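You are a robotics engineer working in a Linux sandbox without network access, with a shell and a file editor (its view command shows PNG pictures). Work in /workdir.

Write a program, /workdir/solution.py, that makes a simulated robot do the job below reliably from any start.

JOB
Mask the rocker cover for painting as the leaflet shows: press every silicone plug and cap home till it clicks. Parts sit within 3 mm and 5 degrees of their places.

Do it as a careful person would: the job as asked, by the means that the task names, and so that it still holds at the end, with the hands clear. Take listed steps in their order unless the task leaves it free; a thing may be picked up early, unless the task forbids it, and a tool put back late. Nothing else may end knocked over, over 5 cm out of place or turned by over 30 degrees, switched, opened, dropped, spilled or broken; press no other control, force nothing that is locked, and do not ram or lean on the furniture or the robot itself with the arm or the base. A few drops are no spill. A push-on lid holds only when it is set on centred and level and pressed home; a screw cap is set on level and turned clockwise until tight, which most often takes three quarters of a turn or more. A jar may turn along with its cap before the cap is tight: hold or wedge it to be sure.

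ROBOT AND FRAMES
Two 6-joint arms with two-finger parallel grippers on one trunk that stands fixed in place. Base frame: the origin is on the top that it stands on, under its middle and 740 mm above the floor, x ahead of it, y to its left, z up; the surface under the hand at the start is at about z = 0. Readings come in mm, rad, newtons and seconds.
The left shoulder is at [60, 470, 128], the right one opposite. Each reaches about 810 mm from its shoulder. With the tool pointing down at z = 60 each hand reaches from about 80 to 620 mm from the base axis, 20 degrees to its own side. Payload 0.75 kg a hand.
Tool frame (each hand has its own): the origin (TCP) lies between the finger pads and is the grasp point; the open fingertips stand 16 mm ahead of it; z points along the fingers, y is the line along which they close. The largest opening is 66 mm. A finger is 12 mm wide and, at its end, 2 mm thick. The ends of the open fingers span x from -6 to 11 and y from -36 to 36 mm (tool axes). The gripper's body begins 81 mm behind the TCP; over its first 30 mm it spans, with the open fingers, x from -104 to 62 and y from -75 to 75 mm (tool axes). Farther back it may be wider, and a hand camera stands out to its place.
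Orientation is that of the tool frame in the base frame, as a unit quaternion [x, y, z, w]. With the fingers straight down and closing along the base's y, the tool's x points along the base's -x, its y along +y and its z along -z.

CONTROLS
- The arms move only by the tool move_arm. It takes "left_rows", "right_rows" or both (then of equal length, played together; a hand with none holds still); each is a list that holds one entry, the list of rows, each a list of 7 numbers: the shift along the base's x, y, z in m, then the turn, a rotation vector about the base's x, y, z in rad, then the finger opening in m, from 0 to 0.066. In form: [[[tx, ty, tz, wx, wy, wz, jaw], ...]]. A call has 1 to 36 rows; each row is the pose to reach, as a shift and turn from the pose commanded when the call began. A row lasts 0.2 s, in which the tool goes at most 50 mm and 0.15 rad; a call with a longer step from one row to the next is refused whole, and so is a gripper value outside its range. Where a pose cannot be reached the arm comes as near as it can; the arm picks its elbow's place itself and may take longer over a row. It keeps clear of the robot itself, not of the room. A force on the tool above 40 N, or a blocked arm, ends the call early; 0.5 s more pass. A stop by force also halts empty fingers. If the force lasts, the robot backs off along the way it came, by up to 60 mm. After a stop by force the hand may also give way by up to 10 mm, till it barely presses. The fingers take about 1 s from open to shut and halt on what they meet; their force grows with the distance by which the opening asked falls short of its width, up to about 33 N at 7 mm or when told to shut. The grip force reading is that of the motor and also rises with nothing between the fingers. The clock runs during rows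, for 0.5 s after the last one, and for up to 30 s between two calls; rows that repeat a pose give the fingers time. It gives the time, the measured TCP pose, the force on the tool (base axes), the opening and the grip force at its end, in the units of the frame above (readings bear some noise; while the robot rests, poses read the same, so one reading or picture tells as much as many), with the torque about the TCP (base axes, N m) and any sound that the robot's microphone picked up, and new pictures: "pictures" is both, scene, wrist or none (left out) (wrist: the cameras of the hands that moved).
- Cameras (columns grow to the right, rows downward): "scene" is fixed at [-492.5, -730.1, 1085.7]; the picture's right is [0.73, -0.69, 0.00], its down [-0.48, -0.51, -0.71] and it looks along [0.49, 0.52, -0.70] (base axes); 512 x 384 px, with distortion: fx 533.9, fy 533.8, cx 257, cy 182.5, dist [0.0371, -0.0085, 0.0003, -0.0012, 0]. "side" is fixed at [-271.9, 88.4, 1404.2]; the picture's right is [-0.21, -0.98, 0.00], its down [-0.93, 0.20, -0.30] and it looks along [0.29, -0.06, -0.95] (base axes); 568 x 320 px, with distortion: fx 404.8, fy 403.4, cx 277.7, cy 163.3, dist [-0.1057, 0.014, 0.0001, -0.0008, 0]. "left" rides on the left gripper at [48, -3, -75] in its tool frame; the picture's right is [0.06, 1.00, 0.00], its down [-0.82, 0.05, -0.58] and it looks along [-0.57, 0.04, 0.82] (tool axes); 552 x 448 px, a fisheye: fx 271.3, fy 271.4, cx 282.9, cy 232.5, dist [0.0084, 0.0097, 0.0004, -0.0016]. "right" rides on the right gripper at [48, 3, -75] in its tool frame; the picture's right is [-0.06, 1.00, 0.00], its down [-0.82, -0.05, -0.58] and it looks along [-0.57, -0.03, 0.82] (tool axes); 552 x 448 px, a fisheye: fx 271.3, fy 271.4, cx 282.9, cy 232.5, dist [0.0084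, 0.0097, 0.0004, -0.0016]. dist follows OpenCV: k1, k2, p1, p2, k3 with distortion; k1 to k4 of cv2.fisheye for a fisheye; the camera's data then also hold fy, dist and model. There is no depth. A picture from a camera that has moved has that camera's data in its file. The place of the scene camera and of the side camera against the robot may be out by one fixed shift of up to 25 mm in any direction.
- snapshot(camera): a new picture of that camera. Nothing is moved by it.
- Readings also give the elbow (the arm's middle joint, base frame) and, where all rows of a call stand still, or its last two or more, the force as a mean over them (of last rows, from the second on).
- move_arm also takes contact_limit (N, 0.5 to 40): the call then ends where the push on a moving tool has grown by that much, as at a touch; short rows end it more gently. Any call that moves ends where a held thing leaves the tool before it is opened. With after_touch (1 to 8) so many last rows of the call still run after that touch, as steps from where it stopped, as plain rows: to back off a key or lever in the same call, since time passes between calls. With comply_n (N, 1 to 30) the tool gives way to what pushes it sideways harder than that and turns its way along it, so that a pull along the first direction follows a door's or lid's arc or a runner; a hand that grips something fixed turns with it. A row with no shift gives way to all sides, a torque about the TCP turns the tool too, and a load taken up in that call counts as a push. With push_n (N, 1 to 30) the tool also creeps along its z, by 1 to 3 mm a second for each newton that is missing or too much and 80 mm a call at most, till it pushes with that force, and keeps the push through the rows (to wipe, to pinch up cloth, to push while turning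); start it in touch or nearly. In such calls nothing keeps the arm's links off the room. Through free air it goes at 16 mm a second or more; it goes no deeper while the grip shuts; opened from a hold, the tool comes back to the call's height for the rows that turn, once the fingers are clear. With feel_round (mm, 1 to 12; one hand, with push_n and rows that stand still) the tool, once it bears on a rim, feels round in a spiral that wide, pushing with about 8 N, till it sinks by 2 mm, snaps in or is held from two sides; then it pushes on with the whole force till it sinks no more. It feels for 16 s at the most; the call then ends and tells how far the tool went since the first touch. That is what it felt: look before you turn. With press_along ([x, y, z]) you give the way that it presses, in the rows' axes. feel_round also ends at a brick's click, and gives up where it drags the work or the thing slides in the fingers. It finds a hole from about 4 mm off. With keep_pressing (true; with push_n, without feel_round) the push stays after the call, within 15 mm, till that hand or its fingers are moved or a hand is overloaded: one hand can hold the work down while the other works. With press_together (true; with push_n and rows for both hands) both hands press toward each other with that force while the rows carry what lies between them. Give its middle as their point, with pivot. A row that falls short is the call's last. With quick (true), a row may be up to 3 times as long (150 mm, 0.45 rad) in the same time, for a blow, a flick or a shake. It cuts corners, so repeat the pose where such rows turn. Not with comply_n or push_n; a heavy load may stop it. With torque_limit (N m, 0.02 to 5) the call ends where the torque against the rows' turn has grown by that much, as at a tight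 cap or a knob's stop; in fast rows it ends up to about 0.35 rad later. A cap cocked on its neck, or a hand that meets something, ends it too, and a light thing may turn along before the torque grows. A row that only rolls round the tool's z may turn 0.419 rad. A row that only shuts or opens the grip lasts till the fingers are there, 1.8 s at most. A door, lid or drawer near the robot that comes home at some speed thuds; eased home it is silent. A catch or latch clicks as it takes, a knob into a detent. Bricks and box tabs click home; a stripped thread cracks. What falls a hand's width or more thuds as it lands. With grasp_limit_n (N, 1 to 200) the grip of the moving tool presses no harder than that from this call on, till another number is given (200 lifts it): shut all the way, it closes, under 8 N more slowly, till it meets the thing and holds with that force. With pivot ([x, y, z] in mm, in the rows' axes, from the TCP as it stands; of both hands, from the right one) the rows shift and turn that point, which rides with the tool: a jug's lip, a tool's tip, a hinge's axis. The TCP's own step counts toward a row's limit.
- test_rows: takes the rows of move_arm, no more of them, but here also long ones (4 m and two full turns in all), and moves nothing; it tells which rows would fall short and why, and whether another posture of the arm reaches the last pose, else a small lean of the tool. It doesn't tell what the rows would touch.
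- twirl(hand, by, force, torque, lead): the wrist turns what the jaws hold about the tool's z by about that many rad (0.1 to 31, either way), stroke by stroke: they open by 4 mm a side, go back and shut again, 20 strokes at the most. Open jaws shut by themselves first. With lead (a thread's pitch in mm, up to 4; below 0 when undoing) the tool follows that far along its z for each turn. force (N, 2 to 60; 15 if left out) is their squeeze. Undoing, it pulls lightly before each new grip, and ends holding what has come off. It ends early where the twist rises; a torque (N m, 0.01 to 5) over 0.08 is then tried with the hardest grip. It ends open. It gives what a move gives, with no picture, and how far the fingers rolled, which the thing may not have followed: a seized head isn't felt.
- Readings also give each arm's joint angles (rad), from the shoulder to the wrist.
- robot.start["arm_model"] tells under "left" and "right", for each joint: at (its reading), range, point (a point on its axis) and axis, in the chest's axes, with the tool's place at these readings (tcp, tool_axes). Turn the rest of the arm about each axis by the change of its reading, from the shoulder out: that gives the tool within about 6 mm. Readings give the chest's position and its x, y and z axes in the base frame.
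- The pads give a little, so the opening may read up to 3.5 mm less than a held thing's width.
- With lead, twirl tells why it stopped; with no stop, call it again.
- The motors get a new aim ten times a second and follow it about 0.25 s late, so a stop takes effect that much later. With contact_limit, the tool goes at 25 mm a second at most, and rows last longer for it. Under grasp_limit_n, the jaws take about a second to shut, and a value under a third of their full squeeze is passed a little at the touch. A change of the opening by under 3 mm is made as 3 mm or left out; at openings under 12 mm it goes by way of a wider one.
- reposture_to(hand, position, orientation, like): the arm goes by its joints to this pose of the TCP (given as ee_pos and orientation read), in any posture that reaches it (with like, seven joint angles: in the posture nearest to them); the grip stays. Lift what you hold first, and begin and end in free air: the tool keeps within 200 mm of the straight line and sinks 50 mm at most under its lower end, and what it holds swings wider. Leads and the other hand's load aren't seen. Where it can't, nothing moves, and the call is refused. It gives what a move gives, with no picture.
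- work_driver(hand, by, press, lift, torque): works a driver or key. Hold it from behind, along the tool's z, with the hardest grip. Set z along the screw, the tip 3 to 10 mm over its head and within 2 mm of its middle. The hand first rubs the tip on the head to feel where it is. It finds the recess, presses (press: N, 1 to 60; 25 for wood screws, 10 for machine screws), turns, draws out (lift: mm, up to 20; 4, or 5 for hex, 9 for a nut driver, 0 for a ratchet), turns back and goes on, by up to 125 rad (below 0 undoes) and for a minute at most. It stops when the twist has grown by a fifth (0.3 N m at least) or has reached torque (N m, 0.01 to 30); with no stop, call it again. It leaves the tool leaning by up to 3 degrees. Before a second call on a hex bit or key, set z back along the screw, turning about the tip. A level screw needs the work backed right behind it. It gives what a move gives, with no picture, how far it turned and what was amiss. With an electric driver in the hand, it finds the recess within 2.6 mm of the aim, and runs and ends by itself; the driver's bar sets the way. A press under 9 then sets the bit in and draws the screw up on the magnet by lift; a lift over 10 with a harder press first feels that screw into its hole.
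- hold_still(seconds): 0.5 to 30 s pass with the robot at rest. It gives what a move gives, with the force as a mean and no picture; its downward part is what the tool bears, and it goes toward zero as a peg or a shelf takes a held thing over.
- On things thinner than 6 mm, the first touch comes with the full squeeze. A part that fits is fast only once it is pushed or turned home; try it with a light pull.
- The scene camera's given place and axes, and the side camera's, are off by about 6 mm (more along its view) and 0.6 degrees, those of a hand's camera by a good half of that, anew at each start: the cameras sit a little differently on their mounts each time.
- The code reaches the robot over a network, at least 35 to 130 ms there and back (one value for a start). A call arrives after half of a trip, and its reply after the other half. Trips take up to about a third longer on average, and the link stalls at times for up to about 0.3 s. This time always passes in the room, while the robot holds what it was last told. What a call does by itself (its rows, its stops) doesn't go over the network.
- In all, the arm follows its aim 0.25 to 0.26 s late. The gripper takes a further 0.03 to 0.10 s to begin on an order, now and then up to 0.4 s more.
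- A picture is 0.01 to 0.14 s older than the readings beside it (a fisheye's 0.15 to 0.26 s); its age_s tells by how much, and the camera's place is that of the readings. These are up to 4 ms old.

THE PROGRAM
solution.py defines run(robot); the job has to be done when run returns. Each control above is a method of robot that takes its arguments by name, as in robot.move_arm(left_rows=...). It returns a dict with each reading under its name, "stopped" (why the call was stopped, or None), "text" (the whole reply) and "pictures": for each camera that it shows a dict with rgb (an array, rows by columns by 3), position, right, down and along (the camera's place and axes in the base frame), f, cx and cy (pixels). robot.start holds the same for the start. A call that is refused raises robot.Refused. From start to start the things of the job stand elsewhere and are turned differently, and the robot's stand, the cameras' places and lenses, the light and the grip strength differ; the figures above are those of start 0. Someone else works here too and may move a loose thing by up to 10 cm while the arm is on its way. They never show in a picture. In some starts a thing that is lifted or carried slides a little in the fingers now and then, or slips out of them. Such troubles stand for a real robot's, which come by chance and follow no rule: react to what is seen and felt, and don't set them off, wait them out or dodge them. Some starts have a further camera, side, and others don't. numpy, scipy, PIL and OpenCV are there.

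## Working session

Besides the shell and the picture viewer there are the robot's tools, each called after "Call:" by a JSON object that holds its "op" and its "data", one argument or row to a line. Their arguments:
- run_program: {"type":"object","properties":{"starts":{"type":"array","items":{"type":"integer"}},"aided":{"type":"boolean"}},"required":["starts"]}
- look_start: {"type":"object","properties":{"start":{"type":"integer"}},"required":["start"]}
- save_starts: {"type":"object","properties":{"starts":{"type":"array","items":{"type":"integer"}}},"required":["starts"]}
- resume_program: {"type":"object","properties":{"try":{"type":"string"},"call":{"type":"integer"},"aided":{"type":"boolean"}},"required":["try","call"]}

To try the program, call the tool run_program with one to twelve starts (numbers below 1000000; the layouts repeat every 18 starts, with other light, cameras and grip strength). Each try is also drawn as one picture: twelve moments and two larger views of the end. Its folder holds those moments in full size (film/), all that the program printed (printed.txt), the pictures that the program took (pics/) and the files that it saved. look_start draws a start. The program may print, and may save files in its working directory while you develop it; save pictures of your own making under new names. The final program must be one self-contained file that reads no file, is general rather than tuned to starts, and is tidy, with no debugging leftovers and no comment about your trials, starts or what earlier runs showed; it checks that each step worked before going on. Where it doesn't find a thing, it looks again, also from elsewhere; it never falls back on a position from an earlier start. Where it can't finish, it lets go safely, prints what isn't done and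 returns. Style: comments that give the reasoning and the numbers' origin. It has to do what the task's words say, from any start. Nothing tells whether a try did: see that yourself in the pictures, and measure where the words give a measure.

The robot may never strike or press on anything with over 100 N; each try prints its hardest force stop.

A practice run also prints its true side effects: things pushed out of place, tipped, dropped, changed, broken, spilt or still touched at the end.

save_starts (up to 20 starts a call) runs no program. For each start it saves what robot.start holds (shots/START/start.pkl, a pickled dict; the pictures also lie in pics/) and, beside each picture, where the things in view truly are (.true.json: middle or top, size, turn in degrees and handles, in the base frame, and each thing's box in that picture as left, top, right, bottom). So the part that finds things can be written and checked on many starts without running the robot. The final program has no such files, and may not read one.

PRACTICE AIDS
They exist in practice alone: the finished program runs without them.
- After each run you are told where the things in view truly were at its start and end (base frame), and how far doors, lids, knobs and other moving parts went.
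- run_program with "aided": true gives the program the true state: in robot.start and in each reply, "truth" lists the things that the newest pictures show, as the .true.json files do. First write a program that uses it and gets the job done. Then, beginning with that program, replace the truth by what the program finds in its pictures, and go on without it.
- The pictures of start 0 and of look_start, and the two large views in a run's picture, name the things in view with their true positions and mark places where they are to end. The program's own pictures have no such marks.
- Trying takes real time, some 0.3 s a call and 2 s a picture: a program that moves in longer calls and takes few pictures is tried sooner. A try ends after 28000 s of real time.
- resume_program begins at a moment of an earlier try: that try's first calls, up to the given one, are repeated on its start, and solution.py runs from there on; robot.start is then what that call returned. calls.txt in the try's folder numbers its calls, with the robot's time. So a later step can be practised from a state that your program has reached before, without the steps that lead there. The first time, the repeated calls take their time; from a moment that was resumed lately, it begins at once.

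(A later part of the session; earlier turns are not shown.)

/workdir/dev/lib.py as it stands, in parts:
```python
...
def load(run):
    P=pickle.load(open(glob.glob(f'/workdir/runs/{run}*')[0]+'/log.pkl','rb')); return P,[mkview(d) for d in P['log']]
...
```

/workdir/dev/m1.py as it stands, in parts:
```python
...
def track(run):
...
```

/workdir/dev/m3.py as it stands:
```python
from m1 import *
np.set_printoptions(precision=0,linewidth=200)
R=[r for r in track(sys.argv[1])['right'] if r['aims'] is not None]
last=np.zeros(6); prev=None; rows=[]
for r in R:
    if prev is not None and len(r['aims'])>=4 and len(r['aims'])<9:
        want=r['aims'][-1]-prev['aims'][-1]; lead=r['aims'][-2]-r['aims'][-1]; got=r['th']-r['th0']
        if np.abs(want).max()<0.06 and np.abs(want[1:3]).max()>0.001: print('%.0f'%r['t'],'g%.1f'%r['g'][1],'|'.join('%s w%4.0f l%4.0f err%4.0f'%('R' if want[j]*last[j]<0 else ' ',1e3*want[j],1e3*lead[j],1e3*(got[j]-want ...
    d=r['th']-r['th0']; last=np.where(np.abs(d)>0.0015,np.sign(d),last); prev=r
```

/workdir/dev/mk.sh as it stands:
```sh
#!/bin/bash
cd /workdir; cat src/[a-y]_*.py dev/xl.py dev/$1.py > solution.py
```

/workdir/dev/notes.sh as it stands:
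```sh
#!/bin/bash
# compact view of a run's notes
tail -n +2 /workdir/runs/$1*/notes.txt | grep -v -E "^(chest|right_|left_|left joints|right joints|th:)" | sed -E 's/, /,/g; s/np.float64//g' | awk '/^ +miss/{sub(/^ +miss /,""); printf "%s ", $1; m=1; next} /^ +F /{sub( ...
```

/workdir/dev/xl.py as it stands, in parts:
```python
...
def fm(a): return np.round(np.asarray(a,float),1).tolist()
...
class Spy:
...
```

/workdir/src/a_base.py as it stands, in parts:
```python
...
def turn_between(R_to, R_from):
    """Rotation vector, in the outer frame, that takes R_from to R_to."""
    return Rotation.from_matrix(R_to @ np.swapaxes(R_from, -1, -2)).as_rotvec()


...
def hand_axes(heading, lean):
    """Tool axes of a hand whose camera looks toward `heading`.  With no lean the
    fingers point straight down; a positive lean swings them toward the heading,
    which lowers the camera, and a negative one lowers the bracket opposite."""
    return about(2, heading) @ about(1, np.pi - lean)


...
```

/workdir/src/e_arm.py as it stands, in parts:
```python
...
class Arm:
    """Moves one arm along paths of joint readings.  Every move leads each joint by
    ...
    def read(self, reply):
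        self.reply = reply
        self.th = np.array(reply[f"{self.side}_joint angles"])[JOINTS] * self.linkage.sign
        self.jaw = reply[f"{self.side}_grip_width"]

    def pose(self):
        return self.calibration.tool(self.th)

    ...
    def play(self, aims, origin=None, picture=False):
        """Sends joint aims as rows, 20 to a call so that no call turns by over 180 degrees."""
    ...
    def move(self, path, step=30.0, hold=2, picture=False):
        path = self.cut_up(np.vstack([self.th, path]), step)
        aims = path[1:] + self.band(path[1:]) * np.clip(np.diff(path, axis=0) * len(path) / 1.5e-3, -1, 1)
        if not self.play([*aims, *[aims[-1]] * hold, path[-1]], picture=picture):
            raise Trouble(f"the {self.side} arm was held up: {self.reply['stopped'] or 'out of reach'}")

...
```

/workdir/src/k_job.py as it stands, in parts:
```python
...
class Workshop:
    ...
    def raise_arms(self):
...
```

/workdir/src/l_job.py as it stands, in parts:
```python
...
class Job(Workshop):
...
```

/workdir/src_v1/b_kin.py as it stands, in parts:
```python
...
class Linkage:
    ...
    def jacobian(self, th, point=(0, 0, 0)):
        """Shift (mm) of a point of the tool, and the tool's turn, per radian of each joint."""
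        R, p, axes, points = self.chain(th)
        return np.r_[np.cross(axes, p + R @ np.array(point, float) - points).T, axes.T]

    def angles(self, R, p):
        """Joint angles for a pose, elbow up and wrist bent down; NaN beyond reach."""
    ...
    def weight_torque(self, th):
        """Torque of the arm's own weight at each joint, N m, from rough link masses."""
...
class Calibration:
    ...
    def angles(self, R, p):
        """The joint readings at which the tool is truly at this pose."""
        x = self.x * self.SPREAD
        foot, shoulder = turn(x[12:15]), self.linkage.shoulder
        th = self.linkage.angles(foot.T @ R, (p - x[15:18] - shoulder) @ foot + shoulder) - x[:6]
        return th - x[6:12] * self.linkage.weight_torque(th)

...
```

View /workdir/v/a.png

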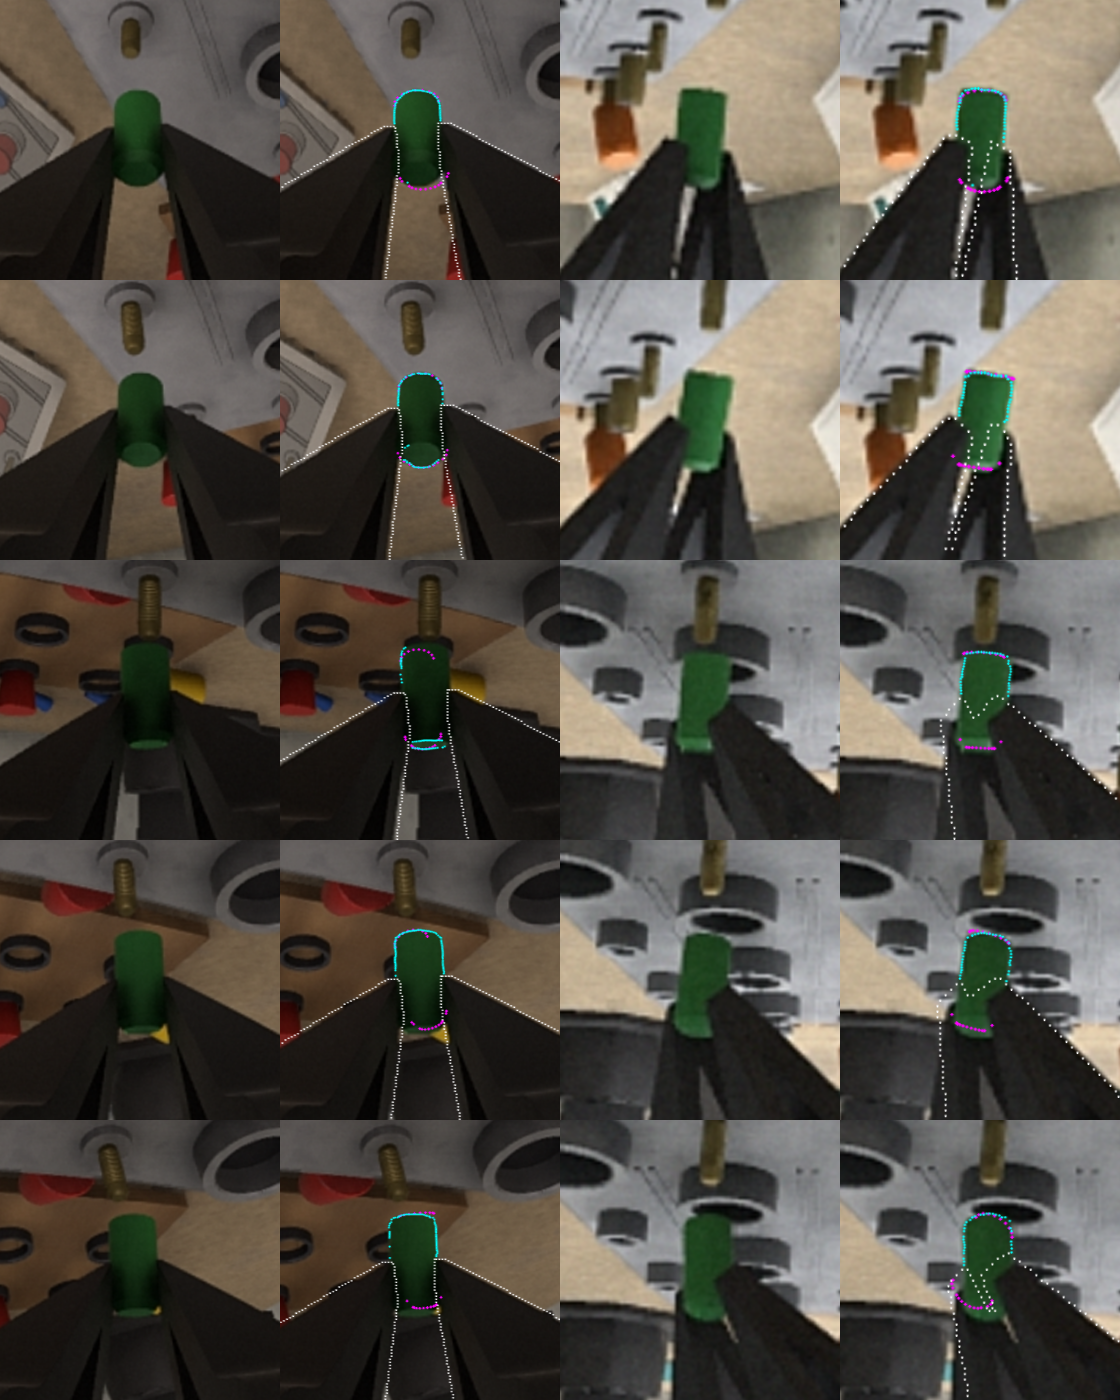

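```bash
cd /workdir/dev; cat m1.py; python3 m3.py 024_start22 | tail -42; grep -E "jaw" ../runs/020_start22/notes.txt | tr '\n' ' '
```

```text
from lib2 import *
def track(run):
    P,V=load(run); out={}
    for side in ('left','right'):
        A=Arm(types.SimpleNamespace(start=P['start']),side); lk=A.linkage; R,p=lk.pose(A.th); rec=[]; th=A.th
        for k,o in P['moves']:
            A.read(o)
            if side+'_rows' in k:
                rows=np.array(k[side+'_rows'][0]); Rs=turn(rows[:,3:6])@R; ps=p+1000*rows[:,:3]; aims=lk.angles(Rs,ps)
                aims=aims+2*np.pi*np.round((A.th-aims[-1])/2/np.pi); R,p=Rs[-1],ps[-1]
                rec.append(dict(t=o['t'],aims=aims,th0=th,th=A.th,g=lk.weight_torque(A.th),jaw=A.jaw,f=o[side+'_ft_force']))
                if o['stopped']: R,p=lk.pose(A.th)
            else: rec.append(dict(t=o['t'],aims=None,th0=th,th=A.th))
            th=A.th
        out[side]=rec
    return out
if __name__=='__main__':
    np.set_printoptions(precision=0,linewidth=200)
    for r in track(sys.argv[1])['right'][-42:]:
        if r['aims'] is None: print('%.0f rest'%r['t'],1e3*(r['th']-r['th0']))
        else: print('%.0f'%r['t'],len(r['aims']),'moved',1e3*(r['th']-r['th0']),'lead-th',1e3*(r['aims'][-2:][0]-r['th']),'end-th',1e3*(r['aims'][-1]-r['th']),'g',np.round(r['g'][1:5],1).tolist())
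167 g6.9 R w  -1 l  -1 err   1|  w  20 l  19 err   1|  w   6 l   6 err   1|  w -25 l  -3 err  -1
194 g7.6 R w   9 l   1 err  -0|R w -11 l -21 err  -6|  w   3 l   7 err  -1|R w -10 l  -4 err  -2
198 g7.9 R w   2 l   1 err   0|R w  -2 l -21 err  -3|R w -10 l  -6 err  -4|  w  -3 l  -4 err  -4
199 g7.8 R w  -0 l  -0 err   0|R w   3 l  21 err  -1|R w   4 l   6 err   7|R w   5 l   4 err   4
201 g7.9 R w  -0 l  -0 err   0|  w   1 l  21 err   2|R w  -7 l  -7 err  -5|R w  -5 l  -4 err  -2
204 g8.0 R w  -0 l  -0 err   0|  w  39 l  21 err   3|R w  15 l   6 err   2|R w -50 l  -4 err  -4
226 g6.9   w   0 l   0 err  -0|R w  35 l  19 err   4|  w  22 l   6 err   1|  w -29 l  -4 err  -0
228 g6.9 R w  -2 l  -1 err   2|R w  -4 l -19 err  -9|R w  -3 l  -7 err   1|R w   1 l   4 err  -0
229 g6.9 R w  -2 l  -1 err  -0|R w   9 l  19 err   0|  w  -1 l  -7 err   1|R w   1 l   3 err  -1
242 g6.9   w   2 l   1 err  -2|  w  -5 l -19 err   3|R w   9 l   7 err  -2|R w -20 l  -4 err  -2
249 g7.0 R w -16 l  -1 err   2|R w  14 l  19 err  -0|  w   0 l   2 err  -0|R w  29 l   4 err  -1
259 g7.0   w  -0 l   0 err   2|  w  16 l   0 err -16|  w   5 l   0 err  -3|  w  -8 l   0 err   3
261 g7.0 R w  -0 l   0 err   5|  w  14 l   0 err -14|  w   4 l   0 err  -4|  w  -7 l   0 err  -2
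262 g7.0 R w  -0 l   0 err   0|  w  14 l   0 err  -6|  w   4 l   0 err  -4|  w  -7 l   0 err   2
264 g7.0 R w  -0 l   0 err   2|  w  14 l   0 err -12|  w   4 l   0 err  -2|  w  -7 l   0 err   1
489 g2.0   w  -1 l  -1 err  -6|R w   5 l  11 err   7|R w  -6 l  -7 err  -5|R w   2 l   3 err   5
594 g1.3   w -42 l  -1 err  -1|  w -21 l -11 err -19|  w  36 l   7 err   8|  w -25 l  -6 err  -8
603 g5.9   w   9 l   1 err  -2|R w -19 l -17 err  -2|  w  -2 l  -6 err   0|R w  -2 l  -4 err  -0
608 g6.2   w   1 l   1 err  -1|  w  31 l  18 err  -3|  w  20 l   6 err   2|  w -54 l  -4 err  -4
630 g9.6   w  -1 l  -1 err  -1|R w  10 l  25 err   9|R w  -7 l  -6 err   1|R w   3 l   5 err   7
632 g9.5 R w   1 l   1 err  -1|R w  -9 l -24 err  -5|  w  -1 l  -7 err   1|R w  -7 l  -5 err  -9
633 g9.5 R w   1 l   1 err  -1|R w   5 l  24 err   2|  w  -0 l  -5 err   0|R w   9 l   5 err   5
634 g9.5 R w   1 l   1 err   1|R w  -2 l -24 err  -3|  w  -1 l  -7 err  -1|R w  -5 l  -5 err  -2
639 g10.3   w   1 l   1 err  -0|R w  -5 l -25 err  -2|  w  -2 l  -8 err  -7|R w  -2 l  -4 err  -3
640 g10.3   w   0 l   0 err  -0|R w   2 l  26 err   0|R w   8 l   8 err  10|R w   3 l   4 err   0
642 g10.3   w   0 l   0 err  -1|R w  -0 l -12 err   0|R w -11 l  -7 err  -5|R w  -0 l  -2 err   0
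644 g10.3   w   1 l   1 err  -1|R w  -0 l -12 err   0|R w   6 l   6 err  -6|R w  -0 l  -2 err   2
646 g10.5   w   5 l   1 err   3|  w  23 l  26 err   1|  w  -7 l  -5 err   5|  w   5 l   4 err  -2
647 g10.5 R w  -3 l  -1 err   2|R w  -0 l -22 err   0|  w  -6 l  -8 err  -4|  w   2 l   5 err   2
655 g10.5 R w   0 l   0 err  -0|  w  22 l   0 err -22|  w   9 l   0 err  -5|R w   7 l   0 err -12
657 g10.5   w  -0 l   0 err   0|R w -52 l  13 err  51|R w -10 l   3 err  10|  w  -9 l   2 err   7
683 g4.4   w  -0 l  -0 err  -3|  w   4 l  15 err   1|R w  -2 l  -7 err   2|R w  -2 l  -2 err   6
711 g11.3   w  -1 l  -1 err   1|R w  -9 l -27 err  -8|  w   1 l   4 err  -1|R w   1 l   5 err   4
712 g11.3   w  -1 l  -1 err   1|R w   8 l  28 err  -2|  w   2 l   9 err  12|R w  -4 l  -4 err  -8
714 g11.4   w  -1 l  -1 err   1|  w   2 l  28 err   9|R w -13 l  -4 err -13|R w   8 l   3 err   9
716 g11.3   w  -1 l  -1 err   1|R w  -9 l -27 err  -2|R w  13 l   4 err  -2|R w  -9 l  -3 err  -3
720 g11.8   w   2 l   1 err   1|R w  -5 l -28 err  -4|R w   3 l   2 err -10|R w  -4 l  -2 err   6
722 g11.8 R w  -1 l  -1 err  -1|R w   4 l  29 err  -4|R w  11 l  10 err  19|R w  -7 l  -5 err  -7
723 g11.8 R w   1 l   1 err  -1|R w   4 l  28 err   8|R w -20 l  -3 err -15|R w   8 l   2 err   6
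728 g12.3   w  -2 l  -1 err   2|  w   3 l  26 err   0|  w -20 l   3 err -15|  w   9 l   0 err   1
730 g12.3   w  -2 l  -1 err  -2|R w  -1 l -26 err  -2|R w  16 l  -0 err   3|R w  -1 l  -1 err   1
732 g12.3 R w   2 l   1 err  -2|  w   0 l  11 err  -0|R w   4 l   9 err   8|R w  -3 l  -4 err  -4
    jaw 33.1     jaw 33.1     jaw 25.8     jaw 25.8     jaw 25.5     jaw 25.8     jaw 13.0     jaw 13.0     jaw 13.0     jaw 13.0     jaw 13.0     jaw 13.0     jaw 10.1     jaw 10.1 
```

```bash
cd /workdir/dev; cat > m4.py <<'EOF'
from m1 import *
np.set_printoptions(precision=0,linewidth=200)
R=[r for r in track(sys.argv[1])['right'] if r['aims'] is not None]
for r in R[::9]: print('%.0f'%r['t'],'th',np.round(r['th'],2).tolist(),'end-th',1e3*(r['aims'][-1]-r['th']),'g',np.round(r['g'][1:5],1).tolist())
EOF
python3 m4.py 024_start22
```

```text
4 th [0.19, -0.43, 1.8, 0.02, 1.77, 0.2] end-th [ 22.  -1.  16. -17. -19.  13.] g [2.8, 4.6, 0.0, 0.1]
90 th [0.73, -0.21, 1.92, -0.1, 1.64, -0.58] end-th [ 14.  -4.  16. -19. -33.  13.] g [4.3, 4.5, -0.0, -0.0]
120 th [0.21, -0.43, 1.83, 0.01, 1.74, 0.2] end-th [ 19.   7.  12. -19. -12.  18.] g [2.8, 4.6, 0.0, 0.1]
153 th [0.54, 0.08, 2.17, -0.01, 0.82, -0.05] end-th [ 16.  11.  -3. -32. -22.  38.] g [6.0, 3.7, -0.0, 0.2]
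174 th [0.38, -0.08, 2.22, -0.24, 0.86, -2.22] end-th [  3.  -4.  20.  -2. -59.   6.] g [4.8, 3.9, 0.0, 0.0]
201 th [-0.16, 0.4, 1.86, 0.63, 1.3, 0.78] end-th [  6.  15. -22.   2.   5.  -9.] g [7.9, 3.3, -0.3, -0.3]
228 th [0.54, 0.19, 2.01, 1.03, 1.03, -2.01] end-th [  8.  -9.  15.  25. -44. -20.] g [6.9, 3.8, -0.5, -0.3]
242 th [0.56, 0.19, 1.99, 0.96, 1.01, -1.93] end-th [ 10. -11.  17.  20. -45. -21.] g [6.9, 3.9, -0.5, -0.2]
255 th [0.54, 0.2, 1.99, 1.0, 1.04, -1.96] end-th [  7.  -9.  15.  18. -42. -20.] g [7.0, 3.8, -0.5, -0.3]
282 th [0.82, -0.2, 2.28, -0.17, 1.35, -0.45] end-th [ -3.  11.  11.   7. -20.  15.] g [3.9, 3.9, 0.1, -0.1]
314 th [0.86, 0.22, 1.88, -0.2, 1.66, -0.3] end-th [ -8.  -6.  17.   8. -19.  15.] g [6.9, 3.6, 0.1, -0.3]
345 th [-0.11, 0.12, 2.14, 0.28, 1.52, 0.34] end-th [-19.   6.  11.   9. -23. -10.] g [5.7, 3.2, -0.1, -0.4]
380 th [-0.14, -0.32, 2.57, 0.78, 1.31, -2.28] end-th [ -6.   2.  18.  -1. -23. -16.] g [2.3, 3.3, -0.5, -0.4]
415 th [0.77, 0.18, 1.93, -0.09, 1.66, -0.14] end-th [ -2.  16.   5.   5. -15.  14.] g [6.5, 3.6, 0.0, -0.3]
449 th [0.6, -0.81, 2.64, -0.13, 1.0, 0.3] end-th [-43.  -4.  18.  34. -22. -47.] g [0.1, 4.8, 0.1, 0.4]
484 th [0.79, -0.29, 2.35, -0.07, 1.13, 2.07] end-th [ -4. -20.  38.   2. -48.   7.] g [3.1, 3.9, 0.2, -0.1]
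518 th [0.51, -0.14, 2.25, -0.12, 1.32, 2.83] end-th [  1. -17.  33. -11. -47.  24.] g [4.0, 3.6, 0.1, -0.4]
553 th [-0.19, -0.26, 2.6, 0.82, 1.34, -2.37] end-th [ -5.  18.   6.  -6. -21. -18.] g [2.5, 3.0, -0.5, -0.5]
587 th [0.46, 0.31, 1.9, 0.42, 1.82, -2.66] end-th [  6.  13.   7. -11. -19.  -6.] g [6.9, 3.0, -0.3, -0.7]
609 th [0.7, 0.16, 2.05, 0.17, 1.15, -2.57] end-th [ 12.  -9.  18. -13. -33.  24.] g [6.2, 3.4, -0.2, -0.3]
634 th [1.03, 0.43, 1.49, 0.25, 0.72, -0.4] end-th [ -4. -18.  11.  21.  -6. -11.] g [9.5, 4.8, -0.1, 0.5]
650 th [1.08, 0.57, 1.2, 0.05, 1.07, -0.23] end-th [ -4. -26.  17.  19. -11.  -0.] g [10.5, 4.8, -0.1, 0.4]
676 th [0.33, -0.22, 2.5, 1.16, 0.59, 1.37] end-th [ -5.   4.  31.  99. -22. -92.] g [3.6, 3.8, -0.2, -0.1]
695 th [0.61, 0.1, 1.88, 0.95, 0.94, -0.02] end-th [ -4.   9.  11.  36.   5. -45.] g [6.9, 4.6, -0.4, 0.1]
719 th [1.04, 0.85, 0.78, 0.58, 1.27, -1.18] end-th [  3. -31.  16.   5.  -3.   0.] g [11.8, 4.8, -0.5, 0.2]
732 th [1.01, 1.0, 0.52, 0.66, 1.45, -1.08] end-th [  2. -40.  39.   5. -12. -13.] g [12.3, 4.7, -0.6, 0.2]
```

```bash
cd /workdir/dev; cat > e17.py <<'EOF'
def run(robot):
    W=Job(Spy(robot)); W.raise_arms(); rng=np.random.default_rng(0); import sys; out=sys.stdout; sys.stdout=open('notes.txt','w',buffering=1)
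    A=W.arms[1]
    def band(th): return np.array([1.3,np.hypot(11,1.6*A.linkage.weight_torque(th)[1]),5,3,3,1])/1000
    def settle(goal,back,hold,take=1.0):
        side=np.sign(np.linalg.solve(A.linkage.jacobian(goal),[0,0,-1,0,0,0])); l=side*band(goal); b=goal-side*back
        A.play([b-l,b-l,b+l,(b+goal)/2+l]+[goal+l]*hold+[goal])
    B=np.array([4,10,10,6,6,4])/1000
    for y,x,h,l in ((-260,235,0.8,0.0),(-60,235,1.6,0.4),(60,250,2.0,0.75),(150,280,2.0,0.75)):
        R=hand_axes(h,l); p=np.array([x,y,190.]); th=A.linkage.angles(R,p); print('posture',np.round(th,2))
        if not np.isfinite(th).all(): continue
        A.move([th])
        for name,back,hold in (('B h3',B,3),('B h5',B,5),('2B h3',2*B,3)):
            ms=[];es=[]
            for i in range(7):
                q=p+rng.uniform(-1.5,1.5,3); goal=A.linkage.angles(R,q); settle(goal,back,hold); R1,p1=A.linkage.pose(A.th); ms.append(p1+R1@[0,0,35]-q-R@[0,0,35]); es.append(1e3*(A.th-goal))
            print(name,'first',fm(ms[0]),'rms',np.round(np.sqrt(np.mean(np.square(ms[1:]),0)),2),'joint rms',fm(np.sqrt(np.mean(np.square(es[1:]),0))),'mean',fm(np.mean(es[1:],0)))
    sys.stdout=out
EOF
./mk.sh e17
```

```text
(no output)
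```

Call:
{"op": "run_program", "data": {
  "starts": [22,7]
}}

```text
start 22: the program ran to its end; ended at 216 s after 90 calls; force stops 0; side effects: none; picture: runs/025_start22/film.png
truly, at the start (base frame, mm): yellow filler plug middle [161.0, 300.0, 16.0], turned -60.0 degrees; red well plug middle [274.0, 176.0, 15.0], turned 137.0 degrees; red well plug middle [279.0, 308.0, 28.0], turned -90.0 degrees; red well plug middle [359.0, 235.0, 28.0], turned -25.0 degrees; blue thread plug middle [192.0, 382.0, 6.0], turned -102.0 degrees; blue thread plug middle [336.0, 288.0, 27.0], turned -90.0 degrees; blue thread plug middle [244.0, 407.0, 6.0], turned -94.0 degrees; blue thread plug middle [318.0, 335.0, 18.0], turned 76.0 degrees; orange stub cap middle [351.0, -296.0, 21.0], turned 140.0 degrees; orange stub cap middle [224.0, -350.0, 9.0], turned -82.0 degrees; green stud cap middle [274.0, -247.0, 24.0], turned -90.0 degrees; green stud cap middle [258.0, -329.0, 18.0], turned 118.0 degrees; green stud cap middle [338.0, -259.0, 18.0], turned 173.0 degrees; green stud cap middle [193.0, -290.0, 18.0], turned 88.0 degrees; rocker cover middle [270.0, -10.0, 34.0], turned -90.0 degrees; plug board middle [274.0, 270.0, 10.0], turned -90.0 degrees
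truly, at the end (base frame, mm): yellow filler plug middle [161.0, 300.0, 16.0], turned -60.0 degrees; red well plug middle [274.0, 176.0, 15.0], turned 137.0 degrees; red well plug middle [279.0, 308.0, 28.0], turned -90.0 degrees; red well plug middle [359.0, 235.0, 28.0], turned -25.0 degrees; blue thread plug middle [192.0, 382.0, 6.0], turned -102.0 degrees; blue thread plug middle [336.0, 288.0, 27.0], turned -90.0 degrees; blue thread plug middle [244.0, 407.0, 6.0], turned -94.0 degrees; blue thread plug middle [318.0, 335.0, 18.0], turned 76.0 degrees; orange stub cap middle [351.0, -296.0, 21.0], turned 140.0 degrees; orange stub cap middle [224.0, -350.0, 9.0], turned -82.0 degrees; green stud cap middle [274.0, -247.0, 24.0], turned -90.0 degrees; green stud cap middle [258.0, -329.0, 18.0], turned 118.0 degrees; green stud cap middle [338.0, -259.0, 18.0], turned 173.0 degrees; green stud cap middle [193.0, -290.0, 18.0], turned 88.0 degrees; plug board middle [274.0, 270.0, 10.0], turned -90.0 degrees; rocker cover middle [270.0, -10.0, 34.0], turned -90.0 degrees

start 7: the program crashed; ended at 175 s after 74 calls; force stops 0; side effects: none; picture: runs/025_start7/film.png
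truly, at the start (base frame, mm): yellow filler plug middle [162.0, 376.0, 16.0], turned -83.0 degrees; red well plug middle [386.0, 259.0, 12.0], turned 84.0 degrees; red well plug middle [279.0, 358.0, 28.0], turned -90.0 degrees; red well plug middle [269.0, 228.0, 14.0], turned 121.0 degrees; blue thread plug middle [336.0, 222.0, 6.0], turned 118.0 degrees; blue thread plug middle [240.0, 401.0, 14.0], turned 70.0 degrees; blue thread plug middle [291.0, 321.0, 18.0], turned 27.0 degrees; blue thread plug middle [181.0, 214.0, 6.0], turned 69.0 degrees; orange stub cap middle [288.0, -144.0, 13.0], turned 94.0 degrees; orange stub cap middle [232.0, -176.0, 21.0], turned -95.0 degrees; green stud cap middle [264.0, -281.0, 18.0], turned 12.0 degrees; green stud cap middle [233.0, -218.0, 18.0], turned -124.0 degrees; green stud cap middle [184.0, -274.0, 18.0], turned 90.0 degrees; green stud cap middle [363.0, -313.0, 6.0], turned 115.0 degrees; masking leaflet middle [530.0, -24.0, 133.0], turned -88.0 degrees; rocker cover middle [270.0, 40.0, 34.0], turned -90.0 degrees
truly, at the end (base frame, mm): yellow filler plug middle [162.0, 376.0, 16.0], turned -83.0 degrees; red well plug middle [386.0, 259.0, 12.0], turned 84.0 degrees; red well plug middle [279.0, 358.0, 28.0], turned -90.0 degrees; red well plug middle [269.0, 228.0, 14.0], turned 121.0 degrees; blue thread plug middle [336.0, 222.0, 6.0], turned 118.0 degrees; blue thread plug middle [240.0, 401.0, 14.0], turned 70.0 degrees; blue thread plug middle [291.0, 321.0, 18.0], turned 27.0 degrees; blue thread plug middle [181.0, 214.0, 6.0], turned 69.0 degrees; orange stub cap middle [288.0, -144.0, 13.0], turned 94.0 degrees; orange stub cap middle [232.0, -176.0, 21.0], turned -95.0 degrees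; green stud cap middle [264.0, -281.0, 18.0], turned 12.0 degrees; green stud cap middle [233.0, -218.0, 18.0], turned -124.0 degrees; green stud cap middle [184.0, -274.0, 18.0], turned 90.0 degrees; green stud cap middle [363.0, -313.0, 6.0], turned 115.0 degrees; rocker cover middle [270.0, 40.0, 34.0], turned -90.0 degrees; plug board middle [274.0, 320.0, 10.0], turned -90.0 degrees
  r = _umath_linalg.det(a, signature=signature)
Traceback (most recent call last):
  File "solution.py", line 1915, in run
    q=p+rng.uniform(-1.5,1.5,3); goal=A.linkage.angles(R,q); settle(goal,back,hold); R1,p1=A.linkage.pose(A.th); ms.append(p1+R1@[0,0,35]-q-R@[0,0,35]); es.append(1e3*(A.th-goal))
                                                             ~~~~~~^^^^^^^^^^^^^^^^
  File "solution.py", line 1906, in settle
    A.play([b-l,b-l,b+l,(b+goal)/2+l]+[goal+l]*hold+[goal])
    ~~~~~~^^^^^^^^^^^^^^^^^^^^^^^^^^^^^^^^^^^^^^^^^^^^^^^^^
  File "solution.py", line 698, in play
    self.read(self.robot.move_arm(**self.rows(chunk, origin), **options))
                                    ~~~~~~~~~^^^^^^^^^^^^^^^
  File "solution.py", line 686, in rows
    rows = np.c_[(p - p0) / 1000, turn_between(R, R0), np.full(len(p), self.jaw_aim / 1000)]
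                                  ~~~~~~~~~~~~^^^^^^^
  File "solution.py", line 69, in turn_between
    return Rotation.from_matrix(R_to @ np.swapaxes(R_from, -1, -2)).as_rotvec()
           ~~~~~~~~~~~~~~~~~~~~^^^^^^^^^^^^^^^^^^^^^^^^^^^^^^^^^^^^
  File "scipy/spatial/transform/_rotation.pyx", line 1159, in scipy.spatial.transform._rotation.Rotation.from_matrix
numpy.linalg.LinAlgError: SVD did not converge
```

```bash
cd /workdir; cat runs/025*/notes.txt
```

```text
posture [ 0.88 -0.27  1.99 -0.    1.43  0.08]
B h3 first [-1.0, 1.9, 1.9] rms [0.51 0.7  0.8 ] joint rms [1.7, 3.1, 2.6, 2.2, 1.9, 0.9] mean [-0.4, -0.5, 0.2, -0.7, 0.0, -0.4]
B h5 first [-0.6, 0.7, -0.8] rms [1.03 0.27 0.67] joint rms [1.8, 1.7, 3.1, 2.5, 3.4, 2.0] mean [-0.2, 0.3, 0.2, 0.2, 0.6, -1.2]
2B h3 first [1.1, 0.5, 0.9] rms [0.73 0.59 0.53] joint rms [3.2, 2.3, 2.4, 2.8, 1.7, 3.4] mean [-0.4, 0.3, -0.5, 0.0, 0.1, -0.4]
posture [ 1.08  0.07  1.67  0.22  1.06 -0.59]
B h3 first [0.5, -0.9, 0.1] rms [0.72 1.3  1.11] joint rms [1.4, 3.1, 5.2, 2.7, 2.4, 3.1] mean [0.1, -0.1, -0.6, 0.2, -0.1, -0.2]
B h5 first [1.2, 0.4, -0.5] rms [1.13 1.04 1.16] joint rms [1.4, 2.2, 1.8, 3.9, 3.1, 0.8] mean [0.3, -0.3, 0.7, -0.4, 0.9, 0.0]
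2B h3 first [1.1, 1.0, 1.3] rms [0.85 0.85 0.5 ] joint rms [2.1, 1.7, 2.1, 2.6, 2.3, 2.2] mean [0.0, -0.4, -0.1, -0.4, 0.5, 0.5]
posture [ 1.02  0.42  1.28  0.7   1.07 -1.21]
B h3 first [2.0, 1.5, 2.0] rms [0.85 0.67 1.4 ] joint rms [1.3, 1.6, 4.0, 3.1, 4.4, 2.6] mean [0.1, -0.4, 0.2, 0.3, -0.0, -0.3]
B h5 first [-0.9, -0.7, -3.3] rms [0.98 0.64 1.08] joint rms [2.5, 2.9, 4.5, 2.0, 4.5, 2.8] mean [-0.7, -0.9, 1.3, 0.4, -1.0, -0.7]
2B h3 first [-1.0, 0.6, 1.4] rms [1.59 0.94 1.24] joint rms [4.0, 2.4, 2.7, 3.2, 3.1, 4.0] mean [-0.0, 0.9, -1.3, 0.2, 0.4, -0.4]
posture [ 1.06  0.97  0.31  0.59  1.39 -0.9 ]
B h3 first [-0.6, 0.3, -15.3] rms [ 1.54  1.09 12.13] joint rms [1.5, 18.3, 53.1, 1.5, 21.4, 14.4] mean [-0.1, 10.2, -25.5, -0.7, 10.0, 6.8]
B h5 first [-1.5, -0.6, -12.9] rms [ 0.69  0.49 13.53] joint rms [1.5, 28.4, 84.8, 3.8, 36.1, 25.8] mean [-0.1, -3.5, 2.5, 0.4, -1.4, -0.7]
  !! None ['right hand out of reach, approached as far as the arm can: row 5 (row 5: the arm is stretched; short by 7.0 mm and 0.017 rad)']
2B h3 first [1.5, -0.4, -8.5] rms [ 1.11  0.94 14.91] joint rms [2.0, 14.2, 49.9, 3.8, 23.1, 14.9] mean [-0.2, 1.0, -10.8, -1.2, 5.2, 3.3]
posture [ 0.88 -0.27  1.99 -0.    1.43  0.08]
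B h3 first [-0.7, -0.2, 0.9] rms [1.09 0.87 1.09] joint rms [2.5, 3.1, 5.9, 2.1, 2.8, 1.8] mean [0.5, 0.3, 0.6, 0.0, -0.3, 0.5]
B h5 first [0.5, -0.1, 0.4] rms [0.41 0.67 0.51] joint rms [1.8, 2.5, 3.7, 2.0, 4.3, 1.6] mean [0.4, 1.1, -1.4, 0.0, 1.0, 0.3]
2B h3 first [-1.1, -0.6, -1.0] rms [1.15 0.41 1.13] joint rms [3.2, 2.6, 4.7, 1.5, 3.3, 3.2] mean [-0.7, 0.3, -0.2, 0.2, -0.3, -0.4]
posture [ 1.08  0.07  1.66  0.22  1.07 -0.59]
B h3 first [0.2, -0.1, 3.2] rms [0.75 1.42 0.52] joint rms [1.6, 3.1, 4.4, 3.0, 1.2, 3.0] mean [0.7, 0.2, -1.2, -0.3, 0.7, -0.1]
B h5 first [1.1, -1.2, -1.6] rms [0.76 0.8  0.76] joint rms [2.1, 1.2, 2.3, 2.4, 3.2, 3.3] mean [0.2, 0.0, 0.1, -0.1, 0.0, 0.5]
2B h3 first [-0.6, -0.7, -0.7] rms [1.2  1.51 0.53] joint rms [2.6, 3.2, 3.4, 1.9, 4.9, 4.6] mean [0.3, 0.2, -0.6, 1.2, 0.1, -0.9]
posture [ 1.03  0.43  1.28  0.7   1.07 -1.2 ]
B h3 first [-0.1, 0.9, 2.7] rms [0.94 0.63 0.91] joint rms [2.2, 1.7, 2.4, 4.4, 2.0, 5.0] mean [0.2, -0.8, 0.2, -1.1, -0.4, 0.9]
B h5 first [-0.1, 0.9, 0.5] rms [1.74 0.85 0.95] joint rms [2.5, 4.1, 6.7, 5.0, 3.7, 3.1] mean [0.1, 0.5, -0.8, -1.4, -0.0, 0.8]
2B h3 first [-0.9, -1.2, 0.7] rms [1.93 1.3  1.63] joint rms [3.3, 2.4, 4.4, 2.2, 5.2, 3.3] mean [0.8, 1.0, -1.4, 0.0, -0.1, 0.9]
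posture [ 1.06  0.97  0.3   0.59  1.4  -0.9 ]
```

```bash
cd /workdir/dev; cat > m5.py <<'EOF'
from m1 import *
np.set_printoptions(precision=2,linewidth=200)
for run in ('020_start22','024_start22'):
    P,V=load(run)
    for side in ('left','right'):
        A=Arm(types.SimpleNamespace(start=P['start']),side); d=[]; 
        for k,o in P['moves']:
            A.read(o); R,p=A.linkage.pose(A.th); d.append(np.r_[p-o[side+'_ee_pos'],1e3*turn_between(R,Rotation.from_quat(o[side+'_orientation']).as_matrix())])
        d=np.array(d); print(run,side,'mean',d.mean(0),'sd',d.std(0))
print(o['right_ee_pos'],o['right_orientation'],o['right_joint angles'])
T=track('020_start22')['left']; prev=None; out=[]
for r in T:
    if r['aims'] is None: continue
    if prev is not None and len(r['aims'])<9:
        want=r['aims'][-1]-prev['aims'][-1]; got=r['th']-r['th0']; out.append((len(r['aims']),np.abs(r['aims']-prev['aims'][-1]).max(0),want,got))
    prev=r
np.set_printoptions(precision=0)
for n,ex,want,got in out:
    if ex[1]<0.004 and np.abs(want).max()<0.02: print(n,'want',1e3*want,'err',1e3*(got-want))
EOF
python3 m5.py | head -70
```

```text
Traceback (most recent call last):
  File "/workdir/dev/m5.py", line 7, in <module>
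    for k,o in P['moves']:
               ~^^^^^^^^^
KeyError: 'moves'
```

```bash
cd /workdir/dev; sed -i "s/('020_start22','024_start22')/('024_start22',)/; s/track('020_start22')\['left'\]/track('024_start22')['right']/" m5.py; python3 m5.py | head -60
```

```text
024_start22 left mean [-0.14  0.53  0.02 -0.14  1.06 -0.09] sd [0.28 0.25 0.27 1.03 1.73 1.08]
024_start22 right mean [-0.12  0.28  0.14 -0.27 -0.29  0.75] sd [0.26 0.22 0.28 1.13 1.25 1.21]
[281.5, 117.6, 103.7] [0.809, -0.482, -0.324, -0.092] [1.014, 0.997, 0.0, 0.518, 0.665, 1.454, -1.075]
2 want [0. 0. 0. 0. 0. 0.] err [2. 0. 0. 0. 0. 0.]
2 want [0. 0. 0. 0. 0. 0.] err [0. 0. 0. 0. 0. 0.]
4 want [ 0.  0.  0. -1. 10.  0.] err [-0. -0. -0. -1.  2. -2.]
2 want [0. 0. 0. 0. 0. 0.] err [ 0.  0.  0.  0.  0. -3.]
4 want [ 0.  0.  0.  3. -1. -2.] err [-0. -0. -0. -1. -4.  2.]
4 want [-0. -0. -0.  1.  4. -0.] err [ 0.  0.  0.  4. -2. -3.]
4 want [-0. -0. -0. -5.  1.  3.] err [ 2.  0.  1. -5. -1.  5.]
4 want [ 0.  0.  0.  3. -3. -2.] err [-0. -2. -0. -3.  3.  1.]
4 want [ 0.  0.  0.  2. -3. -1.] err [-0. -0. -0.  5. -2. -5.]
4 want [-0. -0. -0. -5.  2.  3.] err [ 0.  0.  0. -2.  8. -1.]
4 want [-0. -0. -0.  2.  8. -0.] err [ 2. -2.  0. -2. -5.  7.]
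4 want [-0. -0. -0. -2.  2.  1.] err [ 0.  0.  0.  0.  9. -1.]
4 want [ 0.  0.  0. -0. -9. -1.] err [-2. -0. -0. -1. -2.  1.]
4 want [-0. -0. -0.  4.  5. -2.] err [ 2.  0.  0. -1. -5.  2.]
4 want [ 0.  0.  0. -4. -3.  2.] err [-2. -0. -0.  4.  1.  0.]
4 want [-0. -0. -0. -0.  2.  0.] err [ 0.  0.  2.  0.  2. -2.]
4 want [ 0.  0.  0.  2. -4. -1.] err [-0. -0. -0. -2. -2.  1.]
4 want [-0. -0. -0.  2.  2. -1.] err [ 0.  0.  0.  4. -0. -4.]
2 want [0. 0. 0. 0. 0. 0.] err [ 0.  0.  0. -1.  0.  2.]
4 want [-0. -0. -0. -7.  3.  3.] err [ 0.  0.  2.  0.  2. -1.]
4 want [ 0.  0.  0. -0. -5. -0.] err [-0. -0. -0. -2. -2.  0.]
4 want [ 0. -0.  0.  2.  2. -1.] err [-0.  0.  1.  1.  2.  1.]
2 want [0. 0. 0. 0. 0. 0.] err [ 0.  0.  0. -2.  0.  0.]
4 want [ 0.  0. -0.  7. -0. -6.] err [ -0.  -0.   0.  16.   0. -13.]
4 want [  0.   0.  -0.  17.   2. -14.] err [-2. -0. -2. -2. -0.  3.]
4 want [-0. -0.  0. -7.  2.  6.] err [ 0.  0. -0.  0.  1.  1.]
2 want [0. 0. 0. 0. 0. 0.] err [ 0.  0.  0. -7.  0.  2.]
4 want [-0. -0.  0. -0.  6.  0.] err [ 0.  0. -2.  0.  1.  3.]
4 want [ 0.  0.  0.  3. -2. -0.] err [-0.  2. -7. -3.  4.  2.]
```

```bash
cd /workdir; grep -l feel_round dev/*.py; grep -h feel_round dev/*.py | cut -c1-260; grep -l grasp_limit dev/*.py; for r in runs/0{0,1}*; do grep -h -i -E "feel|felt|spiral" $r/printed.txt 2>/dev/null | cut -c1-300 | head -4; done | head -20; dev/notes.sh 020 200 | grep -E "^F|held" | awk '/^F/{print prev; print $0} {prev=$0}' | cut -c1-200 | head -24
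```

```text
  held v36 [(120,202),(154,290)] sup [0.69 0.82] tip [-0.5,-0.3,13.7] tilt [0.8,0.8] chg [-0.6,-0.7,-0.2] [0.6,1.1] sd [0.1,0.2,0.1,0.7,0.7]
F 0 [0.3,-1.8,2.7] [0.7,1.1,7.4] 34.2   | F 7 [0.7,-1.5,1.7] [-1.1,0.5,15.0] 34.2   | F 13 [0.3,-1.8,1.2] [-3.7,-2.8,21.3] 34.2  SNAP | 
  held v49 [(224,310),(229,330)] sup [0.52 0.81] tip [0.3,0.5,17.8] tilt [-0.7,-1.4] chg [0.3,0.6,0.8] [0.2,-1.3] sd [0.2,0.2,0.2,1.7,0.9]
F 0 [0.4,-0.4,1.5] [4.2,-4.4,10.4] 26.7   | F 7 [0.3,-0.1,1.4] [4.8,-6.7,21.3] 26.7   | F 13 [1.2,0.7,-0.5] [3.0,-2.9,26.5] 26.7  SNAP | 
  held v56 [(176,263),(127,229)] sup [0.47 0.69] tip [-0.5,0.1,15.9] tilt [1.2,0.5] chg [-0.3,0.3,-0.5] [0.5,-0.5] sd [0.2,0.2,0.3,1.4,0.8]
F 0 [0.9,-0.3,1.3] [-1.3,-7.0,13.6] 26.7   | F 7 [0.5,0.1,0.9] [0.0,-2.1,15.8] 26.7   | F 13 [-0.3,0.5,0.0] [0.2,-3.3,26.5] 26.7  SNAP | 
  held v84 [(160,214),(138,195)] sup [0.46 0.58] tip [-0.3,-0.4,14.9] tilt [-0.9,1.0] chg [0.2,-0.7,0.7] [-0.2,1.0] sd [0.3,0.2,0.4,1.2,1.1]
F 0 [1.0,-0.2,2.6] [5.5,-11.1,11.3] 13.6   | F 7 [1.2,-0.4,2.5] [2.8,-5.7,16.1] 13.6   | F 13 [1.4,-0.6,1.3] [1.9,-6.1,21.4] 13.6  SNAP | 
  held v95 [(50,142),(120,180)] sup [0.57 0.6 ] tip [0.7,0.0,13.1] tilt [0.1,2.2] chg [0.6,-0.8,0.3] [-0.2,2.5] sd [0.2,0.5,0.2,2.4,1.2]
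F 0 [-0.8,-1.1,2.0] [3.8,-6.5,9.0] 13.6   | F 7 [-0.2,-0.9,1.1] [1.2,-4.5,15.7] 13.6   | F 13 [-0.1,-0.3,0.7] [3.2,-9.8,19.7] 13.6  SNAP | 
  held v110 [(47,133),(59,84)] sup [0.37 0.58] tip [-0.1,0.0,13.5] tilt [1.2,-0.5] chg [0.1,0.1,-0.9] [0.0,-0.6] sd [0.2,0.4,0.2,1.9,1.1]
F 0 [0.7,0.1,3.0] [3.7,-6.4,3.1] 13.6   | F 7 [0.5,1.0,1.1] [-0.5,-1.3,11.9] 13.6   | F 13 [0.2,1.8,-0.6] [2.4,-8.5,17.4] 13.6  SNAP | 
  held v121 [(65,129),(99,150)] sup [0.67 0.72] tip [0.2,-0.5,14.3] tilt [1.7,1.1] chg [-0.5,-0.6,0.8] [0.6,0.9] sd [0.3,0.4,0.2,2.3,1.6]
F 0 [-0.2,-0.4,1.8] [-0.6,-0.3,5.6] 13.6   | F 7 [-0.1,-0.3,1.7] [-3.1,1.6,16.8] 13.6   | F 13 [-0.8,-0.3,0.5] [-0.8,-3.7,23.2] 13.6  SNAP | 
```

```bash
cd /workdir; for r in 020 021 022 023; do cat runs/$r*/notes.txt 2>/dev/null | grep -E "PICK|over|held" | awk '/PICK/{k=$2" "$9} /over/{o=$0; n=0} /held/{n++; if(n<=3){i=index($0,"sup"); print k, n, substr($0,i,130)}}' | sed 's/, /,/g'; done | head -50
```

```text
yel 16.1] 1 sup [0.71 0.86] tip [-2.3,3.8,30.8] tilt [0.4,-1.4] chg [0.3,0.9,0.8] [0.0,-1.0] sd [0.2,0.2,0.1,0.6,0.7]
yel 16.1] 2 sup [0.69 0.82] tip [-0.5,-0.3,13.7] tilt [0.8,0.8] chg [-0.6,-0.7,-0.2] [0.6,1.1] sd [0.1,0.2,0.1,0.7,0.7]
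red 27.8] 1 sup [0.63 0.74] tip [0.8,-0.4,30.9] tilt [1.5,-1.1] chg [0.5,0.4,-0.2] [1.7,-1.2] sd [0.2,0.2,0.2,1.1,0.8]
red 27.8] 2 sup [0.44 0.64] tip [-1.5,1.7,12.5] tilt [3.5,0.5] chg [-0.3,0.2,0.2] [0.4,-0.2] sd [0.2,0.2,0.2,2.2,1.1]
red 27.8] 3 sup [0.49 0.82] tip [-1.0,1.8,14.6] tilt [0.8,-2.7] chg [-0.1,1.2,0.5] [0.4,-2.7] sd [0.2,0.2,0.2,1.5,0.7]
red 28.0] 1 sup [0.63 0.81] tip [0.5,-0.4,29.8] tilt [-0.7,1.4] chg [-0.1,-0.6,0.3] [-0.6,1.2] sd [0.2,0.2,0.3,0.9,0.8]
red 28.0] 2 sup [0.47 0.69] tip [-0.5,0.1,15.9] tilt [1.2,0.5] chg [-0.3,0.3,-0.5] [0.5,-0.5] sd [0.2,0.2,0.3,1.4,0.8]
red 12.1] 1 sup [0.73 0.6 ] tip [-2.2,3.0,20.2] tilt [-1.4,-1.0] chg [0.8,-0.4,0.2] [-2.0,-0.1] sd [0.2,0.2,0.2,0.9,1.0]
red 12.1] 2 sup [0.73 0.67] tip [-0.7,-0.4,14.6] tilt [-4.0,0.5] chg [-0.7,-0.7,-1.4] [1.5,1.5] sd [0.2,0.2,0.2,1.1,1.0]
red 12.1] 3 sup [0.68 0.67] tip [-1.1,-0.2,13.2] tilt [1.0,-0.6] chg [0.2,0.0,0.3] [0.2,-0.5] sd [0.2,0.2,0.2,1.2,1.1]
blu 27.7] 1 sup [0.53 0.53] tip [-1.5,2.7,26.5] tilt [0.4,-1.9] chg [-0.2,0.9,0.2] [-0.1,-1.6] sd [0.3,0.2,0.4,1.1,1.1]
blu 27.7] 2 sup [0.51 0.56] tip [0.2,0.9,14.2] tilt [0.0,0.2] chg [0.1,0.3,-0.7] [1.1,0.3] sd [0.3,0.2,0.4,1.3,1.1]
blu 27.7] 3 sup [0.46 0.58] tip [-0.3,-0.4,14.9] tilt [-0.9,1.0] chg [0.2,-0.7,0.7] [-0.2,1.0] sd [0.3,0.2,0.4,1.2,1.1]
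blu 17.8] 1 sup [0.61 0.61] tip [-2.9,-0.7,26.0] tilt [1.0,3.0] chg [-1.0,0.1,0.5] [0.4,3.3] sd [0.2,0.7,0.2,3.0,1.2]
blu 17.8] 2 sup [0.63 0.66] tip [0.7,0.8,16.2] tilt [-4.3,-2.2] chg [-0.3,0.2,0.6] [0.0,-2.1] sd [0.2,0.6,0.2,2.9,1.2]
blu 17.8] 3 sup [0.42 0.62] tip [1.1,0.9,12.3] tilt [1.1,0.7] chg [-0.6,0.2,-1.3] [0.6,0.4] sd [0.2,0.6,0.2,3.8,1.4]
blu 5.8] 1 sup [0.57 0.48] tip [2.0,1.2,26.3] tilt [-1.0,3.0] chg [0.3,-1.0,-2.3] [-1.1,3.2] sd [0.2,0.4,0.2,2.0,1.0]
blu 5.8] 2 sup [0.58 0.57] tip [0.7,-1.3,15.4] tilt [-0.8,-1.0] chg [-0.2,-0.0,1.2] [-0.3,-1.2] sd [0.2,0.4,0.2,1.8,0.9]
blu 5.8] 3 sup [0.49 0.44] tip [1.8,-1.2,12.5] tilt [2.2,1.2] chg [0.5,0.5,-0.7] [-0.3,0.3] sd [0.2,0.4,0.2,2.0,1.1]
blu 5.8] 1 sup [0.67 0.64] tip [0.5,1.8,29.1] tilt [1.8,-0.7] chg [-0.3,0.8,-2.0] [2.0,-0.8] sd [0.3,0.4,0.2,2.5,1.8]
blu 5.8] 2 sup [0.67 0.72] tip [0.2,-0.5,14.3] tilt [1.7,1.1] chg [-0.5,-0.6,0.8] [0.6,0.9] sd [0.3,0.4,0.2,2.3,1.6]
ora 9.2] 1 sup [0.22 0.32] tip [1.2,0.4,35.3] tilt [-0.0,-0.6] chg [1.7,1.2,-1.0] [-0.3,-0.9] sd [0.4,0.8,0.2,3.9,2.0]
```

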